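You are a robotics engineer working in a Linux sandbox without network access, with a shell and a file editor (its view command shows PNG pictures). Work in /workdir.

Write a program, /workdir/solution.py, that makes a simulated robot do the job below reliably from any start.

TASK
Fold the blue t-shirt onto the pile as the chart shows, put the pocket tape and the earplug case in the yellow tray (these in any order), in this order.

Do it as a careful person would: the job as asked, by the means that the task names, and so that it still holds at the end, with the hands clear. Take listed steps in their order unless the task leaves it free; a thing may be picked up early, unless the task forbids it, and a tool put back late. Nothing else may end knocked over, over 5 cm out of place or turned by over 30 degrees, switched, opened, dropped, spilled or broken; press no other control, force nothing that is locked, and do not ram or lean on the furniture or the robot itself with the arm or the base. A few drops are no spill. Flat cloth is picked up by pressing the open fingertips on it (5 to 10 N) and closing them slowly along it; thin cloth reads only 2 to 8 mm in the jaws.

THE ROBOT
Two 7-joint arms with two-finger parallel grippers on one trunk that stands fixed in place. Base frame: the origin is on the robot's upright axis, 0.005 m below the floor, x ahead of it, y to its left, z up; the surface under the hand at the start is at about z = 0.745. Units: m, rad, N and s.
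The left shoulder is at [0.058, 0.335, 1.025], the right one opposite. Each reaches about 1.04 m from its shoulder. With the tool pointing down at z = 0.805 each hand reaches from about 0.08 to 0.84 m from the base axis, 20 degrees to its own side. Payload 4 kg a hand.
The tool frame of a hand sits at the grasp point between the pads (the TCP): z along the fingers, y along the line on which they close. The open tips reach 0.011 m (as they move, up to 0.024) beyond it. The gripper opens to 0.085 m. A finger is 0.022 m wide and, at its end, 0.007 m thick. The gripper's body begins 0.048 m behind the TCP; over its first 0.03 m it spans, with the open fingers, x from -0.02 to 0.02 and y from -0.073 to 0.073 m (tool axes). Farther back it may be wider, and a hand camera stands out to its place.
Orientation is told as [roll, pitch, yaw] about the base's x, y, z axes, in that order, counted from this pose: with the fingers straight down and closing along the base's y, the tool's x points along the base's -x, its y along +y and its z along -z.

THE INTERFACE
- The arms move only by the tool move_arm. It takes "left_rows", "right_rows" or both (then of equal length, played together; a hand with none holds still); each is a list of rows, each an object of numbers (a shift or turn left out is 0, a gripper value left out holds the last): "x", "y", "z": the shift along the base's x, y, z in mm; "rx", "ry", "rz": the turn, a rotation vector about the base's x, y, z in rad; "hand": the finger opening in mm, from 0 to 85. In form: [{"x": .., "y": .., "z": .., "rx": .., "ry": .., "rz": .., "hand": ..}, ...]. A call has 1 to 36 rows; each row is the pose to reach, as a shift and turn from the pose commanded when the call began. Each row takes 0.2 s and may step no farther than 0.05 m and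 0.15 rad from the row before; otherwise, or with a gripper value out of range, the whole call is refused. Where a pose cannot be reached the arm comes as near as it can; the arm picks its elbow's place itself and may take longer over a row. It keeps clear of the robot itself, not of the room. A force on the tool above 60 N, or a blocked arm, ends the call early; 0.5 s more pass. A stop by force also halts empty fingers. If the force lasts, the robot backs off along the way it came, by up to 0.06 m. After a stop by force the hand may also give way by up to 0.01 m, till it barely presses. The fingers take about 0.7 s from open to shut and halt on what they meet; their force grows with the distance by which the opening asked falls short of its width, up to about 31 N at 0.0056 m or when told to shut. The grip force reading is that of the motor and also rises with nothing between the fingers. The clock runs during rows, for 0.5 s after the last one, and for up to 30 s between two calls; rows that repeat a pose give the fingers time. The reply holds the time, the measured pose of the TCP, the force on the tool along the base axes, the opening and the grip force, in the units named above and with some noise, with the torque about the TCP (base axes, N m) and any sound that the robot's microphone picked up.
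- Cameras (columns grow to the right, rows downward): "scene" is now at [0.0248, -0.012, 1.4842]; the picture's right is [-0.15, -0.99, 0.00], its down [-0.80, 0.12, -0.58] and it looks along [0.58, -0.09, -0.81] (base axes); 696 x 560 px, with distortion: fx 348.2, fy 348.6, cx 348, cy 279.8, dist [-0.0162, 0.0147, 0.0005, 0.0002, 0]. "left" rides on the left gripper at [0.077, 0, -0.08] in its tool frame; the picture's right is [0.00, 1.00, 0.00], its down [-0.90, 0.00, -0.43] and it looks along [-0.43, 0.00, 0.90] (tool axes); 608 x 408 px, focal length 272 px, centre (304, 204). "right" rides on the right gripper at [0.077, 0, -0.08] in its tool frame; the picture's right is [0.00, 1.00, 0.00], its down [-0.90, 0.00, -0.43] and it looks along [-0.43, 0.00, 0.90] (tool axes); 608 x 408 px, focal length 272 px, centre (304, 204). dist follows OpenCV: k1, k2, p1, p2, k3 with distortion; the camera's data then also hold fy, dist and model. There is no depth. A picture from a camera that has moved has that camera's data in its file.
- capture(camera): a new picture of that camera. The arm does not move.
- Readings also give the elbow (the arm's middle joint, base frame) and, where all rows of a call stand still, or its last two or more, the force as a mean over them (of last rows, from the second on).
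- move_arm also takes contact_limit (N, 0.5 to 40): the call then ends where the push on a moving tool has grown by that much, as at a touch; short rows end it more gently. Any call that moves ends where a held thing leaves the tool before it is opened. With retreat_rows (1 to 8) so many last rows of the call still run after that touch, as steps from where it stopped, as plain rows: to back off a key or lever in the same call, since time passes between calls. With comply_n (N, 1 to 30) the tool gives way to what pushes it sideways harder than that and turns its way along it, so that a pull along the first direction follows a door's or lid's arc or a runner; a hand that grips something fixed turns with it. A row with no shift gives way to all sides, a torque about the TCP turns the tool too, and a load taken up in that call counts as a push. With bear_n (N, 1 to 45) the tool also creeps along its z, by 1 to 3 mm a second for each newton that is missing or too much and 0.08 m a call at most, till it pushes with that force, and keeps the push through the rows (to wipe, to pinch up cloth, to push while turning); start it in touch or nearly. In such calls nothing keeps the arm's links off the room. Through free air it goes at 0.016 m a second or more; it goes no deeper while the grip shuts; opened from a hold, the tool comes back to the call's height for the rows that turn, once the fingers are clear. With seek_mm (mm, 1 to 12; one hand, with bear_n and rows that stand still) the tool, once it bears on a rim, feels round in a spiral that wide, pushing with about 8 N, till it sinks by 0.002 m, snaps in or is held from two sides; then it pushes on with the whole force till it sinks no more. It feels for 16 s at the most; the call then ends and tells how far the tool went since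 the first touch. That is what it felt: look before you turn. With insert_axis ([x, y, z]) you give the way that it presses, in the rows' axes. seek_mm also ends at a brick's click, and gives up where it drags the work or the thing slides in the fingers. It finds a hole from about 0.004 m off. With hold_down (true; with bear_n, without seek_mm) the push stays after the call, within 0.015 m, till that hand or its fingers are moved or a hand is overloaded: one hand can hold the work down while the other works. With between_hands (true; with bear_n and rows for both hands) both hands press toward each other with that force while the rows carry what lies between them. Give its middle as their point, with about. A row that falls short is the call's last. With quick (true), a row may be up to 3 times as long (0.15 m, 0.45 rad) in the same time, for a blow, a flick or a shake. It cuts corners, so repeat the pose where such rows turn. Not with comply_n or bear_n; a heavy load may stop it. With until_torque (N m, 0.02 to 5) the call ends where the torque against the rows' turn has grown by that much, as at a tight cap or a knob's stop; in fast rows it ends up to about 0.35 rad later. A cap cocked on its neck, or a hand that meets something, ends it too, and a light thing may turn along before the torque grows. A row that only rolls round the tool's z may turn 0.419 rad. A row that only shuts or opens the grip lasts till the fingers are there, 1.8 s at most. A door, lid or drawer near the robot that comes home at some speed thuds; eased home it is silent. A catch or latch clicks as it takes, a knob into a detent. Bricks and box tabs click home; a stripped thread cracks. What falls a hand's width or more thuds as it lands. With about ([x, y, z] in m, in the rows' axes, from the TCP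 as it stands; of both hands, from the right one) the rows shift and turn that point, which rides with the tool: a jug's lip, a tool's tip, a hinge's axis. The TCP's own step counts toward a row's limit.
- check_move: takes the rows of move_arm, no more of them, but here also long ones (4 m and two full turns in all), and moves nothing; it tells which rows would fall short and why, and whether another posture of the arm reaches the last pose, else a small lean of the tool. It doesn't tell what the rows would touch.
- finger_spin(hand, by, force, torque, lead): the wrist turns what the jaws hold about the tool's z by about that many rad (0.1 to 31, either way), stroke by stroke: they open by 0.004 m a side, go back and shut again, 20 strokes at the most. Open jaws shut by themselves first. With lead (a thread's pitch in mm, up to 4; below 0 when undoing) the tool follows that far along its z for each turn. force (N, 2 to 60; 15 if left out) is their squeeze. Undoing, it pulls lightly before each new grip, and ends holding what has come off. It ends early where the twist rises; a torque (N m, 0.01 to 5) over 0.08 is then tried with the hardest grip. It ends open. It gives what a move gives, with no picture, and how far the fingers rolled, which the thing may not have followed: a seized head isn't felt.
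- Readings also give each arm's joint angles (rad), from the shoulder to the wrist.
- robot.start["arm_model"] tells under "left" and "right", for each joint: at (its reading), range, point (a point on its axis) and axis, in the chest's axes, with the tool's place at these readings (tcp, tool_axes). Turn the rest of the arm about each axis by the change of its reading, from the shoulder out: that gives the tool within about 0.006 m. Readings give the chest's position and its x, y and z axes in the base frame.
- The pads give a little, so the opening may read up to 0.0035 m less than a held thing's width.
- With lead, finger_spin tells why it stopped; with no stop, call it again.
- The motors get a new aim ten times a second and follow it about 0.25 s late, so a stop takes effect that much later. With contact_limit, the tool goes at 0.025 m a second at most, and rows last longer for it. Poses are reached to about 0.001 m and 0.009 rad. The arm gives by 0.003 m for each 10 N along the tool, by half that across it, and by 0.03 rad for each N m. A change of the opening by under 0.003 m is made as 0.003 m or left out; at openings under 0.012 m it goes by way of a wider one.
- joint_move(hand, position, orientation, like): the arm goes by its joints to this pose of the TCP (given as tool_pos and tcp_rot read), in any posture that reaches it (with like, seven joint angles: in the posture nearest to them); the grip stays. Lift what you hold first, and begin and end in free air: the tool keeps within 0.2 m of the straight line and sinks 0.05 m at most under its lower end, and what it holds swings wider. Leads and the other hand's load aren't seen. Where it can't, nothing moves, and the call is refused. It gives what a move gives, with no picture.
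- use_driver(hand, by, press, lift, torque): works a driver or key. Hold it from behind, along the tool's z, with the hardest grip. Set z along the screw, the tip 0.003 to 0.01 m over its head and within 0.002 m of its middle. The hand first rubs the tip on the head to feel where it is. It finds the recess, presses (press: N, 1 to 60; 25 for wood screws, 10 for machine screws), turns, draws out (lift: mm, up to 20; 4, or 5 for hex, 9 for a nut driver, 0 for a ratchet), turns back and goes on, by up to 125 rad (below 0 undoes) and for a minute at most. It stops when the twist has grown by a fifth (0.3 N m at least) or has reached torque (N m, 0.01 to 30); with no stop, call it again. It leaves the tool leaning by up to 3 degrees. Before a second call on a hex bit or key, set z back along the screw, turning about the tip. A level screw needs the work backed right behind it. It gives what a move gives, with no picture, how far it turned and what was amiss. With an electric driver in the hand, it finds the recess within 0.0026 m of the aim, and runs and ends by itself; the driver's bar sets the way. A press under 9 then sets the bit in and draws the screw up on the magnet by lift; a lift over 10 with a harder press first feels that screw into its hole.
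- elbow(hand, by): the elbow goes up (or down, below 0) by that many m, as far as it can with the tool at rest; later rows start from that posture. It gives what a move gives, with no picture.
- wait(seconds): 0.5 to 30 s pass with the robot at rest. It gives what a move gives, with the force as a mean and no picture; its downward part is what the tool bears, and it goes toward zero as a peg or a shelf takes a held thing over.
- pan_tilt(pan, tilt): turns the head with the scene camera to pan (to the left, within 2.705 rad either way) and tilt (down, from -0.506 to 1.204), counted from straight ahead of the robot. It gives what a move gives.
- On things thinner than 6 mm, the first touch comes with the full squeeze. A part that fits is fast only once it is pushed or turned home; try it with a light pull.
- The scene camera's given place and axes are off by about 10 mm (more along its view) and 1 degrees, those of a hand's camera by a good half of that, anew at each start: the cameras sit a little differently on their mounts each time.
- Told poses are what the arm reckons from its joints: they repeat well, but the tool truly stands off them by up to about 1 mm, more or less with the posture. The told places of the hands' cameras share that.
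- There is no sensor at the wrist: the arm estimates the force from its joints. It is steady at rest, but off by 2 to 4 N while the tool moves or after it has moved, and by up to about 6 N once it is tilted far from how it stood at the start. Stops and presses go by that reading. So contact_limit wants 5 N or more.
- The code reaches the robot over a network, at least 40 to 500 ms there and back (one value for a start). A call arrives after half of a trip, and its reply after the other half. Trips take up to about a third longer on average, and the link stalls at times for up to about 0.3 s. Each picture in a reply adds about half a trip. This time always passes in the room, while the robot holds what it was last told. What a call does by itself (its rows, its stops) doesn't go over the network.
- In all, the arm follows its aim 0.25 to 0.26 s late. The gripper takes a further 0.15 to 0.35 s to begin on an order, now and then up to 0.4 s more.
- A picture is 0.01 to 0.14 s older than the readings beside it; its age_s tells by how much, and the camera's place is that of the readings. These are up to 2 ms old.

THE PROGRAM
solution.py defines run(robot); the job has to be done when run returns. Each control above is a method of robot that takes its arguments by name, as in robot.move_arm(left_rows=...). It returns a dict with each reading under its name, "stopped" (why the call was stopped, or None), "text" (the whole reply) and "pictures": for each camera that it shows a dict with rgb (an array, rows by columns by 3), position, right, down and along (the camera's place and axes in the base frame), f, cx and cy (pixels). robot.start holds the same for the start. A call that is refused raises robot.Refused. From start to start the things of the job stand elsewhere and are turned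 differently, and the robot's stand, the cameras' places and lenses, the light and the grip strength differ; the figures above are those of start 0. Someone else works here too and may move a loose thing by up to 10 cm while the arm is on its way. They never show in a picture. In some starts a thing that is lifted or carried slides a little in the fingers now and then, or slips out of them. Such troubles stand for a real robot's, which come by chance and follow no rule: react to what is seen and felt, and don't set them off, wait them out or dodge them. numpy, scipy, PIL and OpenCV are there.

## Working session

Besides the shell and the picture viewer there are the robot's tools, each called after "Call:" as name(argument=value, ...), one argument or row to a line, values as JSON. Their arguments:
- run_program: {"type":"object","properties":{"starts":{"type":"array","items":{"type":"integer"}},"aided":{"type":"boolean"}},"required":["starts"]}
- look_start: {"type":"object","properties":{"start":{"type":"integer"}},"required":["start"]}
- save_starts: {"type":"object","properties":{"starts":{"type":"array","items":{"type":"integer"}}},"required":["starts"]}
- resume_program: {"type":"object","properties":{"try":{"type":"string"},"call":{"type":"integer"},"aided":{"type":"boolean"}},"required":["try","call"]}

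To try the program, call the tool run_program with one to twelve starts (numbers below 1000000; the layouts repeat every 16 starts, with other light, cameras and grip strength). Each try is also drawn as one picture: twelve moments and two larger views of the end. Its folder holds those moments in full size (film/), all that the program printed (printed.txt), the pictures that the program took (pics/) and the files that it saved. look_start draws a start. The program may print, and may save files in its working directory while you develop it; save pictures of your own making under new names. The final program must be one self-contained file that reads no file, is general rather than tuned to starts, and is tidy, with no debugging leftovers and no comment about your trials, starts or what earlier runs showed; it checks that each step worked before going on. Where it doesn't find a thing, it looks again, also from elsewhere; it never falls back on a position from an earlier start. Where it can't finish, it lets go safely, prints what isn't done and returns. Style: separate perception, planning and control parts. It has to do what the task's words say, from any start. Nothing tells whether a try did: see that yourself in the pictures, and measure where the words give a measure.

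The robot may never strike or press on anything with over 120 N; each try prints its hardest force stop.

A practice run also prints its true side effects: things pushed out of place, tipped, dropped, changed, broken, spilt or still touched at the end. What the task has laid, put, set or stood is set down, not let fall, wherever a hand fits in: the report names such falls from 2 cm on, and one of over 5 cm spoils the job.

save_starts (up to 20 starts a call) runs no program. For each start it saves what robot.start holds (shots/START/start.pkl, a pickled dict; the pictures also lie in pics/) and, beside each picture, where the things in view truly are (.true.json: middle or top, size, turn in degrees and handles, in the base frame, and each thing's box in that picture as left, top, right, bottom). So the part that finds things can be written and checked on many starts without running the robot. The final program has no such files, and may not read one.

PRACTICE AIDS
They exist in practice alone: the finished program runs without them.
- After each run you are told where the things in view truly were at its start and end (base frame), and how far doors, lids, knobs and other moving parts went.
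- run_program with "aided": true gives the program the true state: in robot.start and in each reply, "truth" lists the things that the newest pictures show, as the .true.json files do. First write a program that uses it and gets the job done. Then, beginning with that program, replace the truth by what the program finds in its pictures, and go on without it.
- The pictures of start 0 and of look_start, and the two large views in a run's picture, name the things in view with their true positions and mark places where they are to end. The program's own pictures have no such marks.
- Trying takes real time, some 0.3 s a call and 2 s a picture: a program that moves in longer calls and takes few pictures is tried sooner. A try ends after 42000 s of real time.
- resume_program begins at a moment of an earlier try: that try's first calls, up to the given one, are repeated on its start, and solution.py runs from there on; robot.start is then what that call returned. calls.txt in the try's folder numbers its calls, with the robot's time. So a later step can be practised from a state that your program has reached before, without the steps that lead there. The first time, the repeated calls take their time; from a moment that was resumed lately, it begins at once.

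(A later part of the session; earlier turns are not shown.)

View /tmp/a.png

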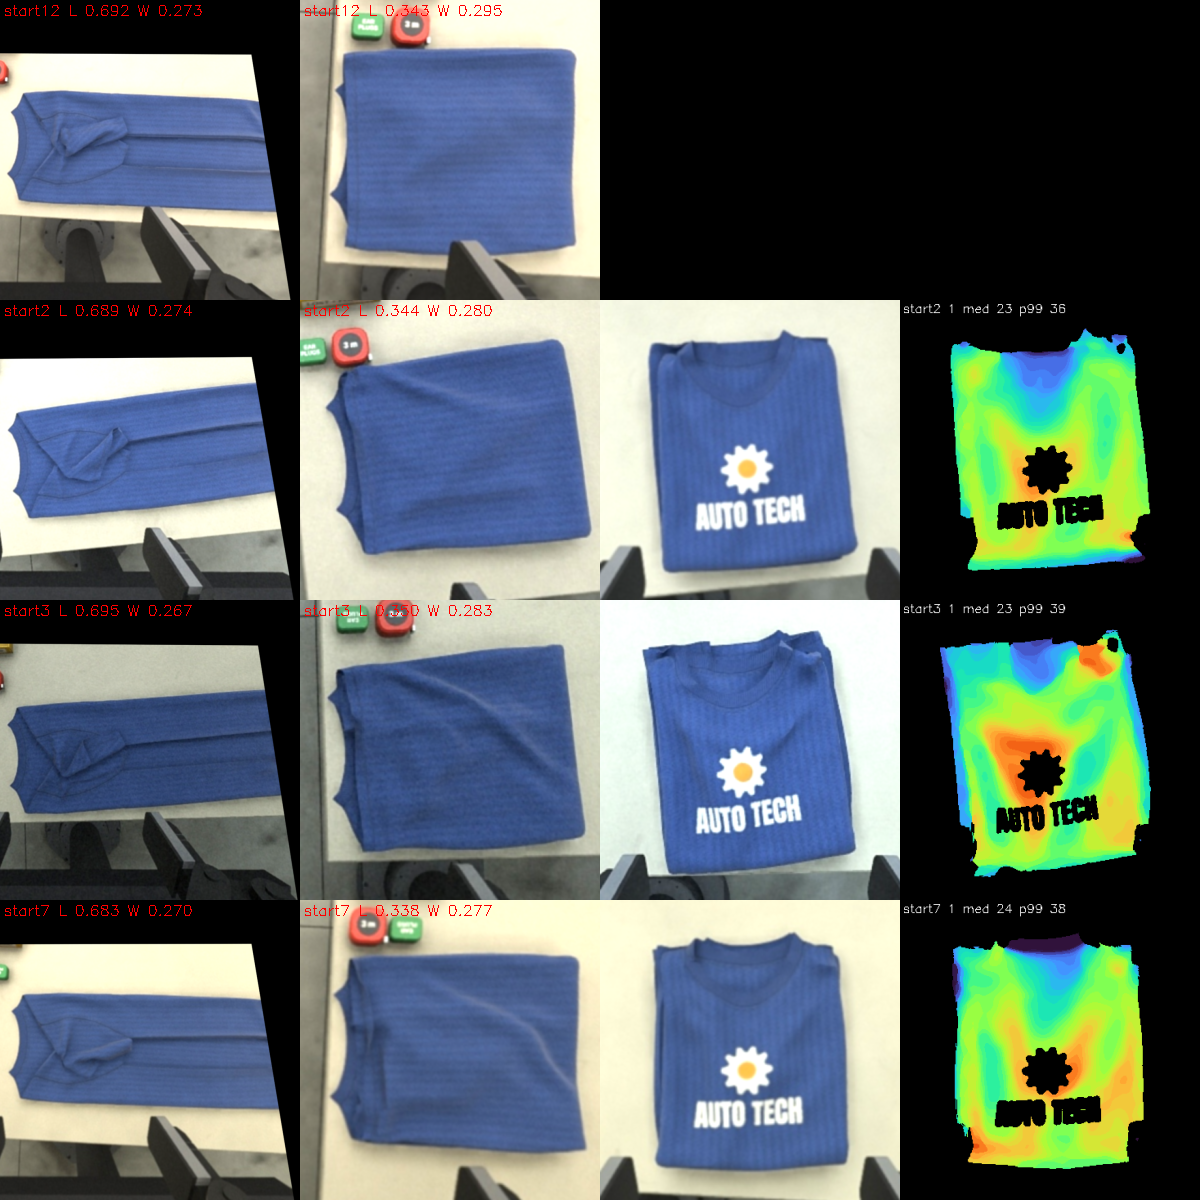

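```bash
cd /workdir && ls && wc -l src/*.py && cat src/a_head.py src/b_perception.py
```

```text
dev
old
pics
runs
shots
solution.py
src
start0
   64 src/a_head.py
  320 src/b_perception.py
  322 src/c_planning.py
  181 src/d_control.py
  130 src/e_scene.py
  317 src/f_job.py
 1334 total
"""Folds a t-shirt onto its pile, then puts the pocket tape and the earplug case in the tray.

Both hands meet only over the front left of the table. So the tray and the small things
are set aside, the shirt is folded there and the pile is drawn next to it; the pile and
the tray go back to their places before the tray is filled.
"""
from dataclasses import dataclass, replace
from itertools import chain

import cv2
import numpy as np
from scipy import ndimage
from scipy.optimize import least_squares
from scipy.spatial.transform import Rotation

HANDS = ("left", "right")
UP = np.array([0.0, 0.0, 1.0])
NOMINAL_GROUND = 0.745


class Unfinished(Exception):
    """A step did not work and cannot be made good."""


def vec(*values):
    return np.array(values, float)


def unit(v):
    return np.asarray(v, float) / np.linalg.norm(v)


def toward(angle):
    """The level unit vector at this bearing."""
    return vec(np.cos(angle), np.sin(angle))


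def bearing(v):
    return float(np.arctan2(v[1], v[0]))


def left_of(v):
    return vec(-v[1], v[0])


def wrap(angle, period=2 * np.pi):
    return (angle + period / 2) % period - period / 2


def at_height(xy, z):
    """Level points, one or many, with a height added."""
    xy = np.asarray(xy, float)[..., :2]
    return np.concatenate([xy, np.full(xy.shape[:-1] + (1,), z)], axis=-1)


def turn(rotvec):
    return Rotation.from_rotvec(rotvec).as_matrix()


def turn_between(first, second):
    """The rotation vector that takes one orientation to another."""
    return Rotation.from_matrix(second @ first.T).as_rotvec()


# ======================================================================================
# Perception: from pictures to outlines and places in the base frame
# ======================================================================================

WORK_MIDDLE, WORK_RADIUS = vec(0.7, -0.25), 0.8
CAMERA_IN_TOOL = vec(0.077, 0.0, -0.08)
CAMERA_AXES_IN_TOOL = np.array([[0, 1, 0], [-0.9021, 0, -0.4316], [-0.4316, 0, 0.9021]])


@dataclass
class Mount:
    """How a hand camera sits off its told place, and the pixels of the open fingertips."""
    shift: np.ndarray
    roll: float
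    tips: np.ndarray


def find_mount(picture):
    """Calibrates a hand camera on the edges of the wide open fingertips in its picture."""
    face, inner, outer, tip = 0.010, 0.0425, 0.0505, 0.0097
    ends = [((face, inner + 0.001, tip), (face, outer - 0.001, tip)),
            ((face - 0.001, inner, tip), (face - 0.013, inner, tip)),
            ((face, outer, tip - 0.001), (face, outer, tip - 0.010))]
    edges = np.array([[np.linspace(a, b, 12) * vec(1, side, 1) for a, b in ends] for side in (-1, 1)])

    def pixels(points, error=np.zeros(4)):
        ray = (points - CAMERA_IN_TOOL - error[:3]) @ CAMERA_AXES_IN_TOOL.T @ turn(UP * error[3])
        return ray[..., :2] / ray[..., 2:] * picture["f"] + vec(picture["cx"], picture["cy"]) - 0.5

    image = cv2.GaussianBlur(np.log(picture["rgb"].astype(np.float32) + 12), (0, 0), 1.0)
    slope_x, slope_y = cv2.Sobel(image, -1, 1, 0), cv2.Sobel(image, -1, 0, 1)
    search, zoom, shifts = 45, 4, []
    for finger in pixels(edges):
        score = 0
        for edge in finger:
            normal = left_of(unit(edge[-1] - edge[0]))
            slope = (slope_x * normal[0] + slope_y * normal[1]).astype(np.float32)
            patches = [cv2.getRectSubPix(slope, (2 * search + 1,) * 2, p.tolist()) for p in edge]
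            score = score + np.log(np.linalg.norm(np.mean(patches, axis=0), axis=-1) + 0.05)
        score = cv2.resize(score, None, fx=zoom, fy=zoom, interpolation=cv2.INTER_CUBIC)
        row, column = np.unravel_index(score.argmax(), score.shape)
        shifts.append((vec(column, row) + 0.5) / zoom - 0.5 - search)
    middles = edges.mean(axis=(1, 2))
    error = least_squares(lambda e: (pixels(middles, e) - pixels(middles) - shifts).ravel(), np.zeros(4)).x
    return Mount(error[:3], error[3], pixels(edges[:, 0, 0], error))


class View:
    """One picture with the geometry of its camera."""

    def __init__(self, picture, mount=None):
        self.rgb = cv2.GaussianBlur(picture["rgb"].astype(np.float32), (0, 0), 0.6)
        self.place = vec(*picture["position"])
        self.axes = np.array([picture["right"], picture["down"], picture["along"]], float)
        self.focal = vec(picture["f"], picture.get("fy", picture["f"]))
        self.centre = vec(picture["cx"], picture["cy"]) - 0.5
        self.distortion = picture.get("dist", np.zeros(5))
        self.mount = mount
        if mount:
            self.place = self.place + self.axes.T @ CAMERA_AXES_IN_TOOL @ mount.shift
            self.axes = turn(UP * mount.roll).T @ self.axes

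    def colours(self, points):
        """The colours at a grid of points, and which of the points are in sight."""
        ray = (points - self.place) @ self.axes.T
        depth = np.maximum(ray[..., 2], 0.01)
        x, y = np.clip(ray[..., 0] / depth, -2, 2), np.clip(ray[..., 1] / depth, -2, 2)
        k1, k2, p1, p2, k3 = self.distortion
        r2 = x * x + y * y
        gain = 1 + r2 * (k1 + r2 * (k2 + r2 * k3))
        u = (x * gain + 2 * p1 * x * y + p2 * (r2 + 2 * x * x)) * self.focal[0] + self.centre[0]
        v = (y * gain + 2 * p2 * x * y + p1 * (r2 + 2 * y * y)) * self.focal[1] + self.centre[1]
        rows, columns = self.rgb.shape[:2]
        seen = (ray[..., 2] > 0.01) & (u > 0) & (u < columns - 1) & (v > 0) & (v < rows - 1)
        if self.mount:
            (u1, v1), (u2, v2) = self.mount.tips
            seen &= (v < min(v1, v2) - 6) | ((u > u1 + 15) & (u < u2 - 15))
        return cv2.remap(self.rgb, u.astype(np.float32), v.astype(np.float32), cv2.INTER_LINEAR), seen


def excess(first, second):
    return (first - second) / (first + second + 12)


def is_blue(r, g, b):
    return (excess(b, r) > 0.17) & (excess(b, g) > 0.07)


def is_red(r, g, b):
    return (excess(r, g) > 0.27) & (excess(g, b) < 0.25)


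def is_green(r, g, b):
    return (excess(g, r) > 0.17) & (excess(g, b) > 0.07)


def is_yellow(r, g, b):
    return (excess(g, b) > 0.25) & (excess(r, g) > -0.03)


def find_outlines(views, colour, height, middle, radius, cell):
    """Outlines of the patches of a colour on a level plane, largest first.

    Each cell of the plane is taken from the view that sees it most steeply."""
    steps = np.arange(-radius, radius, cell)
    grid = at_height(np.stack(np.meshgrid(steps, steps), axis=-1) + middle, height)
    mask, best = np.zeros(grid.shape[:2], bool), np.zeros(grid.shape[:2])
    for view in views:
        rgb, seen = view.colours(grid)
        steepness = seen * (view.place[2] - height) / np.linalg.norm(grid - view.place, axis=-1)
        mask = np.where(steepness > best, colour(*np.moveaxis(rgb, -1, 0)), mask)
        best = np.maximum(best, steepness)
    mask = cv2.medianBlur(mask.astype(np.uint8), 3)
    contours = cv2.findContours(mask, cv2.RETR_EXTERNAL, cv2.CHAIN_APPROX_NONE)[0]
    return sorted((c[:, 0] * cell - radius + middle for c in contours if len(c) > 8), key=area, reverse=True)


def area(outline):
    return cv2.contourArea(outline.astype(np.float32))


def centroid(outline):
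    moments = cv2.moments((outline * 1000).astype(np.float32))
    return vec(moments["m10"], moments["m01"]) / moments["m00"] / 1000


def distance_to(outline, point):
    """How far a point lies outside an outline; below zero inside."""
    return -cv2.pointPolygonTest(outline.astype(np.float32), point.tolist(), True)


def hull(*point_sets):
    return cv2.convexHull(np.vstack(point_sets).astype(np.float32))[:, 0].astype(float)


def farthest(outline, direction):
    """The point where an outline reaches farthest in a direction."""
    reach = outline @ unit(direction)
    return outline[reach > reach.max() - 0.001].mean(axis=0)


def square_directions(outline):
    """The four directions along which most of an outline runs."""
    cell = np.median(np.abs(np.diff(outline, axis=0)).max(axis=1))
    chords = np.roll(outline, int(0.08 / cell), axis=0) - outline
    angles = np.arctan2(chords[:, 1], chords[:, 0])
    trials = np.arange(0, np.pi / 2, 0.002)
    votes = np.exp(-0.5 * (wrap(angles - trials[:, None], np.pi / 2) / 0.05) ** 2).sum(axis=1)
    return [toward(trials[votes.argmax()] + k * np.pi / 2) for k in range(4)]


class Garment:
    """The outline of a flat or folded shirt; `up` points to its collar, `right` across it."""

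    def __init__(self, outline, collar_side=None):
        self.outline = outline
        directions = square_directions(outline)
        if collar_side is None:
            self.up = -max(directions, key=self.straight_length)
        else:
            self.up = max(directions, key=lambda d: d @ collar_side)
        self.right = -left_of(self.up)
        along = outline @ self.up
        self.top = along.max()
        self.bottom = np.median(along[along < along.min() + 0.03])
        self.length = self.top - self.bottom
        self.sides = self.sides_between(self.bottom + 0.03, self.bottom + 0.28)
        self.width = self.sides[1] - self.sides[0]

    def straight_length(self, direction):
        """How much of the outline lies along its very end in this direction."""
        reach = self.outline @ direction
        return np.mean(reach > np.percentile(reach, 99) - 0.008)

    def sides_between(self, low, high):
        """Where the two side edges run in a stretch of the length."""
        along, across = self.outline @ self.up, self.outline @ self.right
        bands = [across[np.abs(along - at) < 0.005] for at in np.arange(low, high, 0.01)]
        return np.median([(band.min(), band.max()) for band in bands if len(band)], axis=0)

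    def point(self, along, across):
        return self.up * along + self.right * across

    def edge(self, along, across):
        """How far the shirt reaches in one of its four directions."""
        return {(1, 0): self.top, (-1, 0): -self.bottom, (0, 1): self.sides[1], (0, -1): -self.sides[0]}[along, across]

    def top_at(self, across):
        return (self.outline[np.abs(self.outline @ self.right - across) < 0.004] @ self.up).max()

    def neck(self):
        """Where across the shirt the middle between the two points of the collar lies."""
        points = [farthest(self.outline, self.up + side * 0.25 * self.right) for side in (-1, 1)]
        return np.mean(points, axis=0) @ self.right

    def middle(self):
        return self.point((self.top + self.bottom) / 2, self.sides.mean())

    def bottom_middle(self):
        return self.point(self.bottom, self.sides.mean())


def find_flat_shirt(view, ground):
    """The blue patch that is as large as a spread shirt, or None."""
    outlines = find_outlines([view], is_blue, ground, WORK_MIDDLE, WORK_RADIUS, 0.004)
    return Garment(outlines[0]) if outlines and area(outlines[0]) > 0.2 else None


def find_pile_middle(view, height, shirt):
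    """The middle of a broad blue patch beside the shirt, or None."""
    for outline in find_outlines([view], is_blue, height, WORK_MIDDLE, WORK_RADIUS, 0.004):
        if area(outline) > 0.03 and box_around(outline).width > 0.14:
            if distance_to(shirt.outline, centroid(outline)) > 0.03:
                return centroid(outline)
    return None


def shows_print(view, garment, height):
    """Whether a folded shirt has its print, which is not blue, on top."""
    along, across = np.meshgrid(np.linspace(-0.12, 0.06, 60), np.linspace(-0.08, 0.08, 60))
    rgb, _ = view.colours(at_height(garment.middle() + garment.point(along[..., None], across[..., None]), height))
    return is_blue(*np.moveaxis(rgb, -1, 0)).mean() < 0.92


@dataclass
class Box:
    """The footprint of a rigid thing; `along` is the direction of its longer side."""
    middle: np.ndarray
    along: np.ndarray
    length: float
    width: float

    def corners(self):
        a, b = self.along * self.length / 2, left_of(self.along) * self.width / 2
        return self.middle + np.array([a + b, a - b, -a - b, b - a])


def box_around(outline):
    middle, (a, b), degrees = cv2.minAreaRect((outline * 1000).astype(np.float32))
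    along = toward(np.radians(degrees if a > b else degrees + 90))
    return Box(vec(*middle) / 1000, along, max(a, b) / 1000, min(a, b) / 1000)


@dataclass(frozen=True)
class Thing:
    name: str
    colour: object
    length: float
    width: float
    height: float
    outline_height: float


TAPE = Thing("pocket tape", is_red, 0.055, 0.050, 0.026, 0.017)
CASE = Thing("earplug case", is_green, 0.046, 0.034, 0.020, 0.013)
TRAY = Thing("yellow tray", is_yellow, 0.160, 0.130, 0.030, 0.030)
TRAY_WALL, TRAY_FLOOR = 0.005, 0.004


def find_thing(view, thing, ground, middle, radius, tolerance=0.25):
    """The footprint of the patch that has a thing's colour and about its size, or None."""
    outlines = find_outlines([view], thing.colour, ground + thing.outline_height, middle, radius, radius / 250)
    for box in map(box_around, outlines):
        if max(abs(box.length / thing.length - 1), abs(box.width / thing.width - 1)) < tolerance:
            return box
    return None


def lies_in_tray(box, tray):
    return all(distance_to(tray.corners(), corner) < 0.002 for corner in box.corners())


def find_table_edge(view, height, start, outward, span=0.09, search=0.35):
    """The point where the bright top ends, going outward from a point on it."""
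    steps, offsets = np.arange(0, search, 0.002), np.linspace(-span, span, 40)
    drops = []
    for skew in np.arange(-0.15, 0.15, 0.01):
        line = offsets[:, None] * (left_of(outward) + skew * outward)
        rgb, seen = view.colours(at_height(start + steps[:, None, None] * outward + line, height))
        slope = ndimage.gaussian_filter1d(np.log(rgb[..., 0] + 10), 1.5, axis=0, order=1)
        drops.append(np.percentile(-slope * ndimage.minimum_filter1d(seen, 13, axis=0), 25, axis=1))
    drops = np.max(drops, axis=0)
    if drops.max() < 0.03:
        return None
    first = np.argmax(drops > max(0.03, 0.3 * drops.max()))
    return start + outward * steps[first + drops[first:first + 6].argmax()]


@dataclass
class Table:
    """The near left corner of the top, and the directions away from the robot and to its left."""
    corner: np.ndarray
    away: np.ndarray
    left: np.ndarray

    def from_front(self, points):
        return (points - self.corner) @ self.away

    def from_left(self, points):
        return (self.corner - points) @ self.left

    def point(self, from_front, from_left):
        return self.corner + self.away * from_front - self.left * from_left


def find_front_edge(view, height, shirt):
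    """The point of the table's front edge that lies below a view, or None."""
    return find_table_edge(view, height, shirt.point(view.place[:2] @ shirt.up, shirt.sides[0] - 0.02), -shirt.right)


def find_table(left_view, right_view, height, shirt):
    """The table from two views above its front edge, or None."""
    fronts = [find_front_edge(view, height, shirt) for view in (left_view, right_view)]
    side = find_table_edge(left_view, height, shirt.point(shirt.top + 0.05, shirt.sides[0] + 0.1), shirt.up, 0.15)
    if any(edge is None for edge in (*fronts, side)):
        return None
    left = unit(fronts[0] - fronts[1])
    return Table(fronts[0] + left * ((side - fronts[0]) @ left), -left_of(left), left)
```

```bash
cd /workdir && cat src/c_planning.py src/d_control.py
```

```text
# ======================================================================================
# Planning: grips, paths and free places, from geometry alone
# ======================================================================================

OPEN = 0.085
TIP_BEYOND_TCP = 0.024
FINGER_WIDTH, FINGER_THICKNESS = 0.022, 0.007
PLY, SQUEEZED_PLY = 0.004, 0.0014
EDGE_GAP = 0.008


def tip_shortening(opening):
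    """The fingers swing, so open tips reach less far than shut ones."""
    return float(np.interp(opening, [0.0, 0.02, 0.04, 0.06, 0.075, OPEN], [0.0, 0.0006, 0.0025, 0.006, 0.0097, 0.013]))


@dataclass(frozen=True)
class Pose:
    """A hand by the point between its shut fingertips and the bearing of its camera side.

    The fingers close across the heading. They point down, swung toward the heading by
    `lean` and to the left of it by `tilt`."""
    tip: np.ndarray
    heading: float
    opening: float = OPEN
    lean: float = 0.0
    tilt: float = 0.0

    def axes(self):
        swing = Rotation.from_euler("ZXY", [self.heading, self.tilt, -self.lean])
        return swing.as_matrix() @ np.diag([1.0, -1.0, -1.0])

    def moved(self, by=(0.0, 0.0), up=0.0, **changes):
        return replace(self, tip=self.tip + at_height(by, up), **changes)

    def blend(self, other, share):
        def mix(name):
            return getattr(self, name) + (getattr(other, name) - getattr(self, name)) * share
        return Pose(mix("tip"), mix("heading"), other.opening, mix("lean"), mix("tilt"))


class Reach:
    """What one arm can reach: its wrist stays between two spheres about the shoulder."""

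    def __init__(self, model, chest):
        joints = np.array(model["point"]) + chest
        self.shoulder = at_height(joints[0], joints[1][2])
        self.upper_arm, self.forearm = np.linalg.norm(joints[[3, 5]] - joints[[1, 3]], axis=1)
        self.hand_length = np.linalg.norm(model["tcp"] + chest - joints[5]) + TIP_BEYOND_TCP
        self.longest = self.upper_arm + self.forearm - 0.018
        self.shortest = np.linalg.norm(vec(self.upper_arm, 0) + self.forearm * toward(model["range"][3][1])) + 0.022

    def bearing_of(self, point):
        return bearing(point[:2] - self.shoulder[:2])

    def span(self, tip, axes):
        """From the shoulder to the wrist."""
        return tip - axes[:, 2] * self.hand_length - self.shoulder

    def holds(self, tip, axes):
        return self.shortest <= np.linalg.norm(self.span(tip, axes)) <= self.longest

    def leaning(self, pose, most=1.0):
        """The pose with the least lean that is within reach, or None."""
        poses = (replace(pose, lean=lean) for lean in sorted(np.arange(-0.3, most, 0.02), key=abs))
        return next((p for p in poses if self.holds(p.tip, p.axes())), None)

    def tool_frame(self, pose):
        """TCP and axes of a pose; the fingers swing in or out as far as the reach demands."""
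        axes = pose.axes()
        hinge = unit(np.cross(axes[:, 2], pose.tip - self.shoulder))
        nudge = turn(hinge * 0.004 * np.sign(np.linalg.norm(self.span(pose.tip, axes)) - self.shortest))
        for _ in range(300):
            if self.holds(pose.tip, axes):
                break
            axes = nudge @ axes
        return pose.tip - axes[:, 2] * TIP_BEYOND_TCP, axes

    def resting(self, pose, height):
        """The pose raised or lowered so that its lowest fingertip corner is at this height."""
        x, y, z = np.abs(self.tool_frame(pose)[1][2])
        below = x * FINGER_WIDTH / 2 + y * (pose.opening / 2 + FINGER_THICKNESS) - z * tip_shortening(pose.opening)
        return replace(pose, tip=at_height(pose.tip, height + below))

    def posture(self, pose, swivel):
        """Joint angles for a pose, with the elbow swung outward from straight up by `swivel`."""
        side, axes = -np.sign(self.shoulder[1]), self.tool_frame(pose)[1]
        span = self.span(pose.tip, axes)
        cosine = (span @ span - self.upper_arm ** 2 - self.forearm ** 2) / (2 * self.upper_arm * self.forearm)
        bend = np.arccos(np.clip(cosine, -1, 1))
        hinge = turn(unit(span) * side * swivel) @ unit(np.cross(UP, span))
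        upper = turn(-hinge * bearing(vec(self.upper_arm, 0) + self.forearm * toward(bend))) @ unit(span)
        shoulder = np.column_stack([np.cross(hinge, upper), hinge, upper])
        wrist = (turn(hinge * bend) @ shoulder).T @ axes @ turn(UP * np.pi)
        first, last = Rotation.from_matrix([shoulder, wrist]).as_euler("ZYZ")
        return vec(*first, bend, *last) * vec(side, 1, -side, 1, -side, 1, -side)

    def rest_pose(self):
        """Out of the way and out of the scene camera's sight."""
        return Pose(at_height(self.shoulder[:2] + vec(0.33, 0.2 * np.sign(self.shoulder[1])), NOMINAL_GROUND + 0.3), 0.0)

    def heading_along(self, point, direction):
        """Of the two headings along a line, the one that faces away from the shoulder."""
        return self.bearing_of(point) + wrap(bearing(direction) - self.bearing_of(point), np.pi)


def viewing_pose(camera, lean):
    """The pose that puts the hand camera here; leaning, it sees all round what is below it."""
    pose = Pose(np.zeros(3), 0.0, lean=lean)
    return replace(pose, tip=camera + pose.axes() @ (UP * TIP_BEYOND_TCP - CAMERA_IN_TOOL))


@dataclass(frozen=True)
class Edge:
    """An edge of the shirt that both hands take. Directions are told along and across the shirt."""
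    name: str
    outward: tuple
    corners: dict
    plies: int
    depth: float
    lean_cost: float
    crossed_arms: bool = False


NEAR_SIDE = Edge("near side", (0, -1), {"left": (0.27, -1), "right": (-1, -1)}, plies=1, depth=0.026, lean_cost=3)
FAR_SIDE = Edge("far side", (0, 1), {"left": (0.27, 1), "right": (-1, 1)}, plies=1, depth=0.028, lean_cost=3)
HEM = Edge("hem", (-1, 0), {"left": (-1, -1), "right": (-1, 1)}, plies=2, depth=0.03, lean_cost=12, crossed_arms=True)
SHOULDERS = Edge("shoulders", (1, 0), {"left": (0.7, 1), "right": (0.7, -1)}, plies=4, depth=0.055, lean_cost=12)


@dataclass(frozen=True)
class Bite:
    """A grip on the cloth's edge next to a corner.

    One finger stands on the cloth at `anchor`; the other comes from beyond the edge, from
    the side `outward`, and turns a strip of width `depth` up between the pads."""
    corner: np.ndarray
    corner_points: np.ndarray
    outward: np.ndarray
    depth: float
    plies: int
    anchor: np.ndarray = None

    def fitted(self, outline, within=0.07):
        """This bite placed on an outline, or None if the corner is not there."""
        near = outline[np.linalg.norm(outline - self.corner, axis=1) < within]
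        if len(near) < 20:
            return None
        corner, sideways = farthest(near, self.corner_points), left_of(self.outward)
        out, side = (near - corner) @ self.outward, (near - corner) @ sideways
        span = np.clip(side[out > -self.depth], -0.04, 0.04)
        middle = (span.min() + span.max()) / 2
        edge = out[np.abs(side - middle) < 0.012].max()
        return replace(self, corner=corner, anchor=corner + sideways * middle + self.outward * (edge - self.depth))

    def open_pose(self, reach, ground):
        """The open hand just over the edge, its outer finger lowest; None if out of reach."""
        opening = self.depth + EDGE_GAP
        middle = self.anchor + self.outward * opening / 2
        heading = reach.heading_along(middle, left_of(self.outward))
        slope = (0.002 + 0.002 * self.plies) / (opening + FINGER_THICKNESS)
        tilt = np.sign(left_of(toward(heading)) @ -self.outward) * slope
        pose = reach.leaning(Pose(at_height(middle, ground + self.plies * PLY), heading, opening, tilt=tilt))
        return pose and reach.resting(pose.moved(toward(heading) * 0.009 * np.sin(pose.lean)), ground + 0.002)

    def closing_path(self, start):
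        """Shuts the hand slowly and shifts it so that the inner finger stays where it stands."""
        gaps = [*np.arange(start.opening, 0.012, -0.006)[1:], 0.0, 0.0]
        return [start.moved(-self.outward * (start.opening - max(gap, self.plies * PLY)) / 2, opening=gap)
                for gap in gaps]

    def fills(self, width):
        """Whether shut jaws of this width hold all the plies."""
        return width > (self.plies - 0.5) * SQUEEZED_PLY


def choose_bite(reach, shirt, edge, hand, ground):
    """A bite as square to the edge as the reach allows: turned round the corner, the hand can lean."""
    corner_points = unit(shirt.point(*edge.corners[hand]))
    corner, options = farthest(shirt.outline, corner_points), []
    for swing in np.radians(np.arange(-55, 56, 5)):
        outward = toward(bearing(shirt.point(*edge.outward)) + swing)
        if outward @ corner_points > 0.55:
            bite = Bite(corner, corner_points, outward, edge.depth, edge.plies).fitted(shirt.outline)
            pose = bite and bite.open_pose(reach, ground)
            if pose:
                options.append((swing ** 2 + edge.lean_cost * pose.lean ** 2, bite))
    if not options:
        raise Unfinished(f"a corner of the {edge.name} is out of reach")
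    return min(options, key=lambda option: option[0])[1]


def crease_of(shirt, edge, remaining):
    """Where, counted toward an edge, the crease lies that leaves so much of the shirt."""
    return remaining - shirt.edge(-edge.outward[0], -edge.outward[1])


def hands_needed(shirt, edge, crease):
    """The hands whose corners of an edge still lie beyond its crease."""
    corners = {hand: farthest(shirt.outline, shirt.point(*edge.corners[hand])) for hand in HANDS}
    hands = [hand for hand in HANDS if corners[hand] @ shirt.point(*edge.outward) > crease + 0.04]
    same_corner = np.linalg.norm(corners["left"] - corners["right"]) < 0.15
    return hands[-1:] if same_corner else hands


def mirrored(vector, normal):
    return vector - 2 * (vector @ normal) * normal


def arch(angle, roundness):
    """A point on an arch of unit size, between a gable (roundness 1) and a half circle (2)."""
    c, s = np.cos(angle), abs(np.sin(angle))
    return vec(c, s) / (abs(c) ** roundness + s ** roundness) ** (1 / roundness)


def fold_path(reach, start, bite, normal, crease, height, roundness):
    """Carries a gripped edge over the crease; the hand turns so that the edge lands mirrored."""
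    half = (crease - start.tip[:2] @ normal) * normal
    swing = wrap(bearing(-mirrored(bite.outward, normal)) - bearing(bite.outward))
    path = []
    for share in np.linspace(0, 1, 17)[1:]:
        back, high = arch(np.pi * share, roundness)
        rise = high * (np.linalg.norm(half) - 0.004) + share * (height - start.tip[2])
        path.append(start.moved(half * (1 - back), rise, heading=start.heading + swing * share,
                                tilt=start.tilt * (1 - share)))
    return path[:-1] + [reach.resting(path[-1], height)]


def smoothing_path(reach, start, outward, bite, height):
    """Lets go, and strokes the strip that stood between the pads flat with the inner finger."""
    opened = start.moved(outward * 0.005, opening=bite.plies * PLY + 0.012)
    low = reach.resting(replace(opened, tilt=0.0), height)
    return [replace(start, opening=opened.opening), opened, low.moved(outward * 0.008),
            low.moved(outward * (bite.depth + 0.004)), low.moved(outward * (bite.depth + 0.008), 0.012),
            low.moved(outward * (bite.depth + 0.008), 0.05)]


def turn_over_path(start, bundle, pile, pile_top):
    """Lifts the folded shirt by its open end, turns it and lays it print up on the pile.

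    The crease is hung in front of the pile and drawn over its edge, so that it cannot curl under."""
    crease, ground = bundle.bottom_middle(), start.tip[2]
    length, across = (start.tip[:2] - crease) @ np.column_stack([bundle.up, bundle.right])
    landing = pile.bottom_middle() + pile.up * ((pile.length - bundle.length) / 2 - 0.008)
    swing = wrap(bearing(-pile.up) - bearing(bundle.up))
    hanging = pile_top + length
    stations = [(crease, 0.8 * length, ground + 0.4 * length, 0.0),
                (crease, 0.5 * length, ground + 0.85 * length, 0.1),
                (crease, 0.2 * length, hanging + 0.03, 0.4),
                (landing, 0.05, hanging + 0.03, 1.0),
                (landing, 0.05, hanging - 0.03, 1.0)]
    for angle in np.linspace(np.pi / 2, 0, 9):
        laid, high = arch(angle, 1.6)
        stations.append((landing, -laid * (length - 0.035 * high), pile_top + 0.022 + high * (length - 0.055), 1.0))
    path = []
    for foot, along, height, share in stations:
        up = toward(bearing(bundle.up) + swing * share)
        path.append(replace(start, tip=at_height(foot + up * along - left_of(up) * across, height),
                            heading=start.heading + swing * share, tilt=0.0))
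    return path


def pushing_pose(reach, pile, ground):
    """Two fingertips against the foot of the pile's left side, the hand leaning clear of its top."""
    spot = pile.middle() - pile.right * (pile.width / 2 + 0.008)
    return reach.resting(Pose(at_height(spot, ground), bearing(pile.right), 0.07, lean=0.22), ground + 0.003)


def gap_between(first, second):
    """The least distance between two convex footprints; below zero if they overlap."""
    edges = np.vstack([np.roll(shape, 1, axis=0) - shape for shape in (first, second)])
    normals = np.array([left_of(unit(edge)) for edge in edges]).T
    a, b = first @ normals, second @ normals
    return max((a.min(axis=0) - b.max(axis=0)).max(), (b.min(axis=0) - a.max(axis=0)).max())


def finger_room(box, closing):
    """The footprint of the open fingers round a small thing."""
    return Box(box.middle, closing, np.ptp(box.corners() @ closing) + 0.055, 0.028).corners()


def choose_closing(box, obstacles):
    """The line to close on: across the thing's width, unless the other way is clearly freer."""
    def room(closing):
        return min([0.012] + [gap_between(finger_room(box, closing), o) for o in obstacles])
    across = left_of(box.along)
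    return box.along if room(box.along) > room(across) + 0.002 else across


def tray_grip(reach, tray, route, ground):
    """The hand astride the tray's left wall, leaning enough to reach all along the route."""
    heading = reach.heading_along(tray.middle, tray.along)
    wall = tray.middle + left_of(toward(heading)) * (TRAY.width - TRAY_WALL) / 2 - toward(heading) * 0.04
    grip = Pose(at_height(wall, ground + 0.012), heading, 0.028)
    poses = [reach.leaning(grip.moved(place - tray.middle)) for place in [tray.middle] + route]
    if not all(poses):
        raise Unfinished("the tray is out of reach")
    return reach.resting(replace(grip, lean=max(pose.lean for pose in poses)), ground + 0.01)


def sliding_route(box, target, table, obstacles):
    """The way to slide a thing, straight or with one bend, that keeps best clear of the others."""
    back = max(table.from_front(box.middle), table.from_front(target))
    routes = [[target]] + [[table.point(back, left), target] for left in np.arange(0.1, 0.3, 0.01)]

    def room(route):
        shapes = [box.corners() + place - box.middle for place in [box.middle] + route]
        return min([0.025] + [gap_between(hull(a, b), o) for a, b in zip(shapes, shapes[1:]) for o in obstacles])
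    return max(routes, key=room)


def parking_place(box, closing, table, from_front, obstacles):
    """A free spot for a small thing on a line across the table, as near its left edge as can be."""
    along = table.away if abs(box.along @ closing) > 0.7 else table.left
    spots = [replace(box, middle=table.point(from_front, left), along=along) for left in np.arange(0.04, 0.13, 0.003)]

    def room(spot):
        shape = hull(spot.corners(), finger_room(spot, table.away))
        return min([0.008] + [gap_between(shape, o) for o in obstacles])
    return max(spots, key=room)


# ======================================================================================
# Control: moving the hands, touching and looking
# ======================================================================================

POINTING_DOWN = np.diag([-1.0, 1.0, -1.0])
ROWS_PER_CALL = 36
SWIVEL, WIDE_SWIVEL = 0.6, 1.4
CLEAR_HEIGHT = NOMINAL_GROUND + 0.105


class Arms:
    """Drives the robot through poses and keeps its latest readings."""

    def __init__(self, robot):
        self.robot = robot
        self.reading = start = robot.start
        self.reach = {h: Reach(start["arm_model"][h], vec(*start["chest position"])) for h in HANDS}
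        self.mount = {h: find_mount(start["pictures"][h]) for h in HANDS}
        self.pose = {h: Pose(self.tip(h), bearing(self.frame(h)[1][:, 0])) for h in HANDS}

    def frame(self, hand):
        axes = Rotation.from_euler("xyz", self.reading[hand + "_tcp_rot"]).as_matrix() @ POINTING_DOWN
        return vec(*self.reading[hand + "_tool_pos"]), axes

    def tip(self, hand):
        tcp, axes = self.frame(hand)
        return tcp + axes[:, 2] * TIP_BEYOND_TCP

    def width(self, hand):
        return self.reading[hand + "_width"]

    def view(self, camera):
        return View(self.robot.capture(camera=camera)["pictures"][camera], self.mount.get(camera))

    def turn_head(self, pan):
        self.reading = self.robot.pan_tilt(pan=pan, tilt=0.95)

    def swing_to(self, hand, pose, swivel=SWIVEL):
        """Goes by the joints to a pose in free air; tells whether there was a way."""
        reach = self.reach[hand]
        tcp, axes = reach.tool_frame(pose)
        angles = Rotation.from_matrix(axes @ POINTING_DOWN).as_euler("xyz")
        try:
            self.reading = self.robot.joint_move(hand=hand, position=tcp.tolist(), orientation=angles.tolist(),
                                                 like=reach.posture(pose, swivel).tolist())
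        except self.robot.Refused:
            return False
        self.pose[hand] = replace(pose, tip=self.tip(hand), opening=self.pose[hand].opening)
        return not self.reading["stopped"]

    def posture_error(self, hand, swivel):
        wanted = self.reach[hand].posture(self.pose[hand], swivel)
        return np.abs(wanted - self.reading[hand + "_joint angles"]).max()

    def play(self, rows, **options):
        """Runs rows of poses till a call stops or falls short; gives the rows that are left."""
        while rows:
            part, hands = rows[:ROWS_PER_CALL], list(rows[0])
            shifts = {hand + "_rows": [self.row(hand, poses[hand]) for poses in part] for hand in hands}
            self.reading = self.robot.move_arm(**shifts, **options)
            misses = [max(np.linalg.norm(poses[h].tip - self.tip(h)) for h in hands) for poses in part]
            arrived = not self.reading["stopped"] and misses[-1] < (0.03 if "bear_n" in options else 0.012)
            reached = len(part) - 1 - (0 if arrived else int(np.argmin(misses[::-1])))
            self.pose.update({hand: replace(part[reached][hand], tip=self.tip(hand)) for hand in hands})
            if not arrived:
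                return rows[reached:]
            rows = rows[ROWS_PER_CALL:]
        return []

    def follow(self, paths, step=0.045, **options):
        """Moves hands together through their poses; tells whether they got to the end."""
        return not self.play(self.subdivided(paths, step), **options)

    def move(self, paths, step=0.045, **options):
        """Moves hands to the end of their paths, even if one loses what it holds on the way."""
        rows = self.subdivided(paths, step)
        for _ in range(3):
            rows = self.play(rows, **options)
            if not rows:
                return
            if "left the tool" not in (self.reading["stopped"] or ""):
                break
        raise Unfinished(f"a move fell short ({self.reading['stopped'] or 'out of reach'})")

    def subdivided(self, paths, step):
        """The paths cut into rows that neither step nor turn too far."""
        rows, last = [], {hand: self.pose[hand] for hand in paths}
        for goals in zip(*paths.values()):
            goals = {hand: self.unwound(hand, last[hand], goal) for hand, goal in zip(paths, goals)}
            count = 1
            while True:
                part = [{h: last[h].blend(goals[h], k / count) for h in paths} for k in range(count + 1)]
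                stride = max(self.stride(h, [poses[h] for poses in part], step) for h in paths)
                if stride <= 1:
                    break
                count = max(count + 1, int(count * stride))
            rows, last = rows + part[1:], goals
        return rows

    def unwound(self, hand, last, goal):
        """The goal with its heading counted on from the last one, not passing the wrist's stop."""
        swing = wrap(goal.heading - last.heading)
        if abs(swing) > 1.2:
            before, after = (self.reach[hand].bearing_of(pose.tip) for pose in (last, goal))
            swing = after + wrap(goal.heading - after) - before - wrap(last.heading - before)
        return replace(goal, heading=last.heading + swing)

    def stride(self, hand, poses, step):
        frames = [self.reach[hand].tool_frame(pose) for pose in poses]
        return max(max(np.linalg.norm(b[0] - a[0]) / step, np.linalg.norm(turn_between(a[1], b[1])) / 0.125)
                   for a, b in zip(frames, frames[1:]))

    def row(self, hand, pose):
        (tcp, axes), (goal, goal_axes) = self.frame(hand), self.reach[hand].tool_frame(pose)
        values = [*(goal - tcp) * 1000, *turn_between(axes, goal_axes), pose.opening * 1000]
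        return dict(zip(("x", "y", "z", "rx", "ry", "rz", "hand"), map(float, values)))

    def travel(self, goals, swivel=SWIVEL):
        """Takes empty hands to their goals, over all that is on the table and with the elbows outward."""
        def raised(pose):
            return pose.moved(up=max(0.0, CLEAR_HEIGHT - pose.tip[2]))
        arrived = self.follow({h: [raised(self.pose[h]), raised(goal)] for h, goal in goals.items()})
        astray = [h for h in goals if not arrived or self.posture_error(h, swivel) > 0.6]
        for _ in range(2):
            astray = [h for h in astray if not self.swing_to(h, raised(goals[h]), swivel)]
        for hand in astray:
            if not arrived or self.posture_error(hand, swivel) > 1.5:
                self.start_afresh(hand, raised(goals[hand]), swivel)
        if not arrived or any(goal.tip[2] < CLEAR_HEIGHT for goal in goals.values()):
            self.move({hand: [raised(goal), goal] for hand, goal in goals.items()})

    def start_afresh(self, hand, goal, swivel):
        """Unwinds a twisted arm at its rest pose and comes from there."""
        rest = self.reach[hand].rest_pose()
        self.follow({hand: [rest]})
        self.swing_to(hand, rest)
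        self.follow({hand: [goal]})
        self.swing_to(hand, goal, swivel)

    def rest(self, *hands):
        self.travel({hand: self.reach[hand].rest_pose() for hand in hands})

    def feel_down(self, hand, spot, height):
        """The height of the surface at a spot, felt with the shut fingertips near the height expected."""
        start = Pose(at_height(spot, height + 0.04), 0.0, 0.0)
        self.travel({hand: start})
        if self.follow({hand: [start.moved(up=-0.085)]}, step=0.004, contact_limit=6):
            raise Unfinished("there is no surface where one was seen")
        return self.tip(hand)[2]

    def press(self, hands, force):
        self.move({hand: [self.pose[hand]] * 3 for hand in hands}, bear_n=force)

    def drag(self, hand, spot, height, shift, opening):
        """Slides cloth along by pressing two fingertips on it."""
        reach = self.reach[hand]
        pose = Pose(at_height(spot, height), reach.heading_along(spot, shift), opening)
        self.travel({hand: reach.resting(pose, height + 0.002)})
        self.press([hand], 5)
        self.move({hand: [self.pose[hand].moved(shift)]}, step=0.018, bear_n=5)

    def squeeze(self, hands):
        """Shuts the fingers anew till they grip hard: on soft cloth they may halt early."""
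        for _ in range(3):
            weak = [hand for hand in hands if self.reading[hand + "_grip_force"] < 21]
            if weak:
                self.follow({h: [replace(self.pose[h], opening=gap) for gap in (0.0035, 0.0)] for h in weak})

    def set_opening(self, hand, opening):
        self.follow({hand: [replace(self.pose[hand], opening=opening)] * 2})

    def let_go(self, ground):
        """Lowers what the hands hold till it rests, and opens them."""
        hands = [h for h in HANDS if self.reading[h + "_grip_force"] > 3 and self.width(h) > SQUEEZED_PLY / 2]
        if hands:
            lowered = {h: [self.reach[h].resting(self.pose[h], ground + 0.005)] for h in hands}
            self.follow(lowered, step=0.01, contact_limit=6)
        for hand in hands:
            self.set_opening(hand, min(OPEN, self.width(hand) + 0.025))
```

```bash
cd /workdir && cat src/e_scene.py
```

```text
# ======================================================================================
# Looking about: where to hold the cameras, and what is known of the table
# ======================================================================================

PILE_GUESS = 0.04


class Scene:
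    """The latest knowledge of the table and of the things on it."""

    def __init__(self, arms):
        self.arms = arms
        self.ground = NOMINAL_GROUND
        self.table = self.shirt = self.pile = self.pile_top = None
        self.boxes = {}

    def look(self, height, lean, **places):
        """Views from the named hands, each with its camera this high over its place."""
        self.arms.travel({h: viewing_pose(at_height(xy, self.ground + height), lean) for h, xy in places.items()})
        return [self.arms.view(hand) for hand in places]

    def wide_views(self):
        """Views of the table from one place after another."""
        for hand in HANDS:
            yield from self.look(0.48, 0.4, **{hand: self.arms.reach[hand].shoulder[:2] + vec(0.45, -0.1)})
        self.arms.rest(*HANDS)
        for pan in (0.3, -0.6, -0.15):
            self.arms.turn_head(pan)
            yield self.arms.view("scene")

    def search(self, name, find, views=()):
        """What `find` makes of the first view that shows it; after the given views it takes new ones."""
        for view in chain(views, self.wide_views()):
            found = find(view)
            if found is not None:
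                return found
        raise Unfinished(f"the {name} is not to be seen")

    def survey(self):
        """Finds the shirt, the table, the pile and the small things, and feels the two heights."""
        arms = self.arms
        for hand in HANDS:
            arms.swing_to(hand, arms.reach[hand].rest_pose())
        overview = arms.view("scene")
        rough = self.search("spread shirt", lambda view: find_flat_shirt(view, self.ground), [overview])
        if rough.up[1] < 0.7:
            raise Unfinished("the shirt does not lie with its collar to the left")
        self.feel_ground(rough)
        views = self.measure_table_and_shirt(rough)

        self.pile_top = self.ground + PILE_GUESS
        middle = self.search("pile", lambda view: find_pile_middle(view, self.pile_top, self.shirt), views[1:])
        pile = self.measure_pile(middle)
        self.pile_top = arms.feel_down("right", pile.middle() - pile.up * 0.06, self.pile_top + 0.01)
        self.measure_pile(pile.middle())
        arms.rest("right")
        for thing in (TAPE, CASE, TRAY):
            self.locate(thing, [views[0], overview])

    def feel_ground(self, rough):
        """Touches the bare table between its front edge and the shirt's body."""
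        for height, along in ((0.4, 0.2), (0.47, 0.1), (0.33, 0.25)):
            view, = self.look(height, 0.2, right=rough.point(rough.bottom + along, rough.sides[0] - 0.075))
            edge = find_front_edge(view, self.ground, rough)
            if edge is not None:
                self.ground = self.arms.feel_down("right", edge + rough.right * 0.06, self.ground)
                return
        raise Unfinished("the table's edge is not to be seen")

    def measure_table_and_shirt(self, rough):
        """Measures both from four views; gives the two that were taken over the front edge."""
        middle = rough.middle()
        ends = {"left": middle + rough.up * 0.24, "right": middle - rough.up * 0.22}
        for height, back in ((0.46, 0.3), (0.5, 0.36), (0.42, 0.25)):
            near = self.look(height, 0.3, **{h: ends[h] - vec(back, 0) for h in HANDS})
            far = self.look(0.44, 0.75, **{h: ends[h] - vec(0.04, 0) for h in HANDS})
            self.shirt = Garment(self.cloth_outline(near + far, self.ground + PLY, middle))
            self.table = find_table(*near, self.ground, self.shirt)
            if self.table:
                return near
        raise Unfinished("the table's corner is not to be seen")

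    def cloth_outline(self, views, height, inside, radius=0.6, cell=0.002):
        """The outline of the cloth at or nearest to a point."""
        outlines = [o for o in find_outlines(views, is_blue, height, inside, radius, cell) if area(o) > 0.002]
        if not outlines:
            raise Unfinished("there is no cloth where it should lie")
        return min(outlines, key=lambda outline: distance_to(outline, inside))

    def measure_shirt(self, middle, plies):
        up = self.shirt.up
        views = self.look(0.46, 0.3, left=middle + up * 0.2, right=middle - up * 0.2 - vec(0.04, 0))
        self.shirt = Garment(self.cloth_outline(views, self.ground + plies * PLY * 0.7, middle), up)
        return self.shirt

    def measure_pile(self, middle, plies=0):
        """The outline of the pile, with so many plies of the shirt on it."""
        views = self.look(0.5, 0.4, right=middle - vec(0.05, 0))
        outline = self.cloth_outline(views, self.pile_top + (plies - 2) * PLY, middle, 0.35, 0.0015)
        self.pile = Garment(outline, self.table.away)
        return self.pile

    def refit(self, hand, bite):
        """A bite placed anew on the close view of the hand that hovers over it."""
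        height = self.ground + bite.plies * PLY * 0.7
        return bite.fitted(self.cloth_outline([self.arms.view(hand)], height, bite.anchor, 0.12, 0.0007), 0.05)

    def locate(self, thing, views=()):
        """Looks at a thing from above, and searches for it if it is not where it was."""
        def find_roughly(view):
            return find_thing(view, thing, self.ground, self.table.point(0.35, 0.3), 0.45, tolerance=0.6)
        for tolerance in (0.25, 0.25, 0.6, 0.6):
            guess = self.boxes.pop(thing, None) or self.search(thing.name, find_roughly, views)
            view, = self.look(0.3, 0.2, left=guess.middle)
            box, views = find_thing(view, thing, self.ground, guess.middle, 0.25, tolerance), ()
            if box:
                self.boxes[thing] = box
                if np.linalg.norm(box.middle - guess.middle) < 0.05:
                    return box
        raise Unfinished(f"the {thing.name} is not to be seen")

    def footprints(self, without):
        return [box.corners() for thing, box in self.boxes.items() if thing != without]

    def lane(self):
        """From how far to how far behind the front edge the folded shirt is to lie."""
        front = max(0.015, 0.355 - self.table.point(0, 0.7)[0])
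        return front, front + self.pile.width
```

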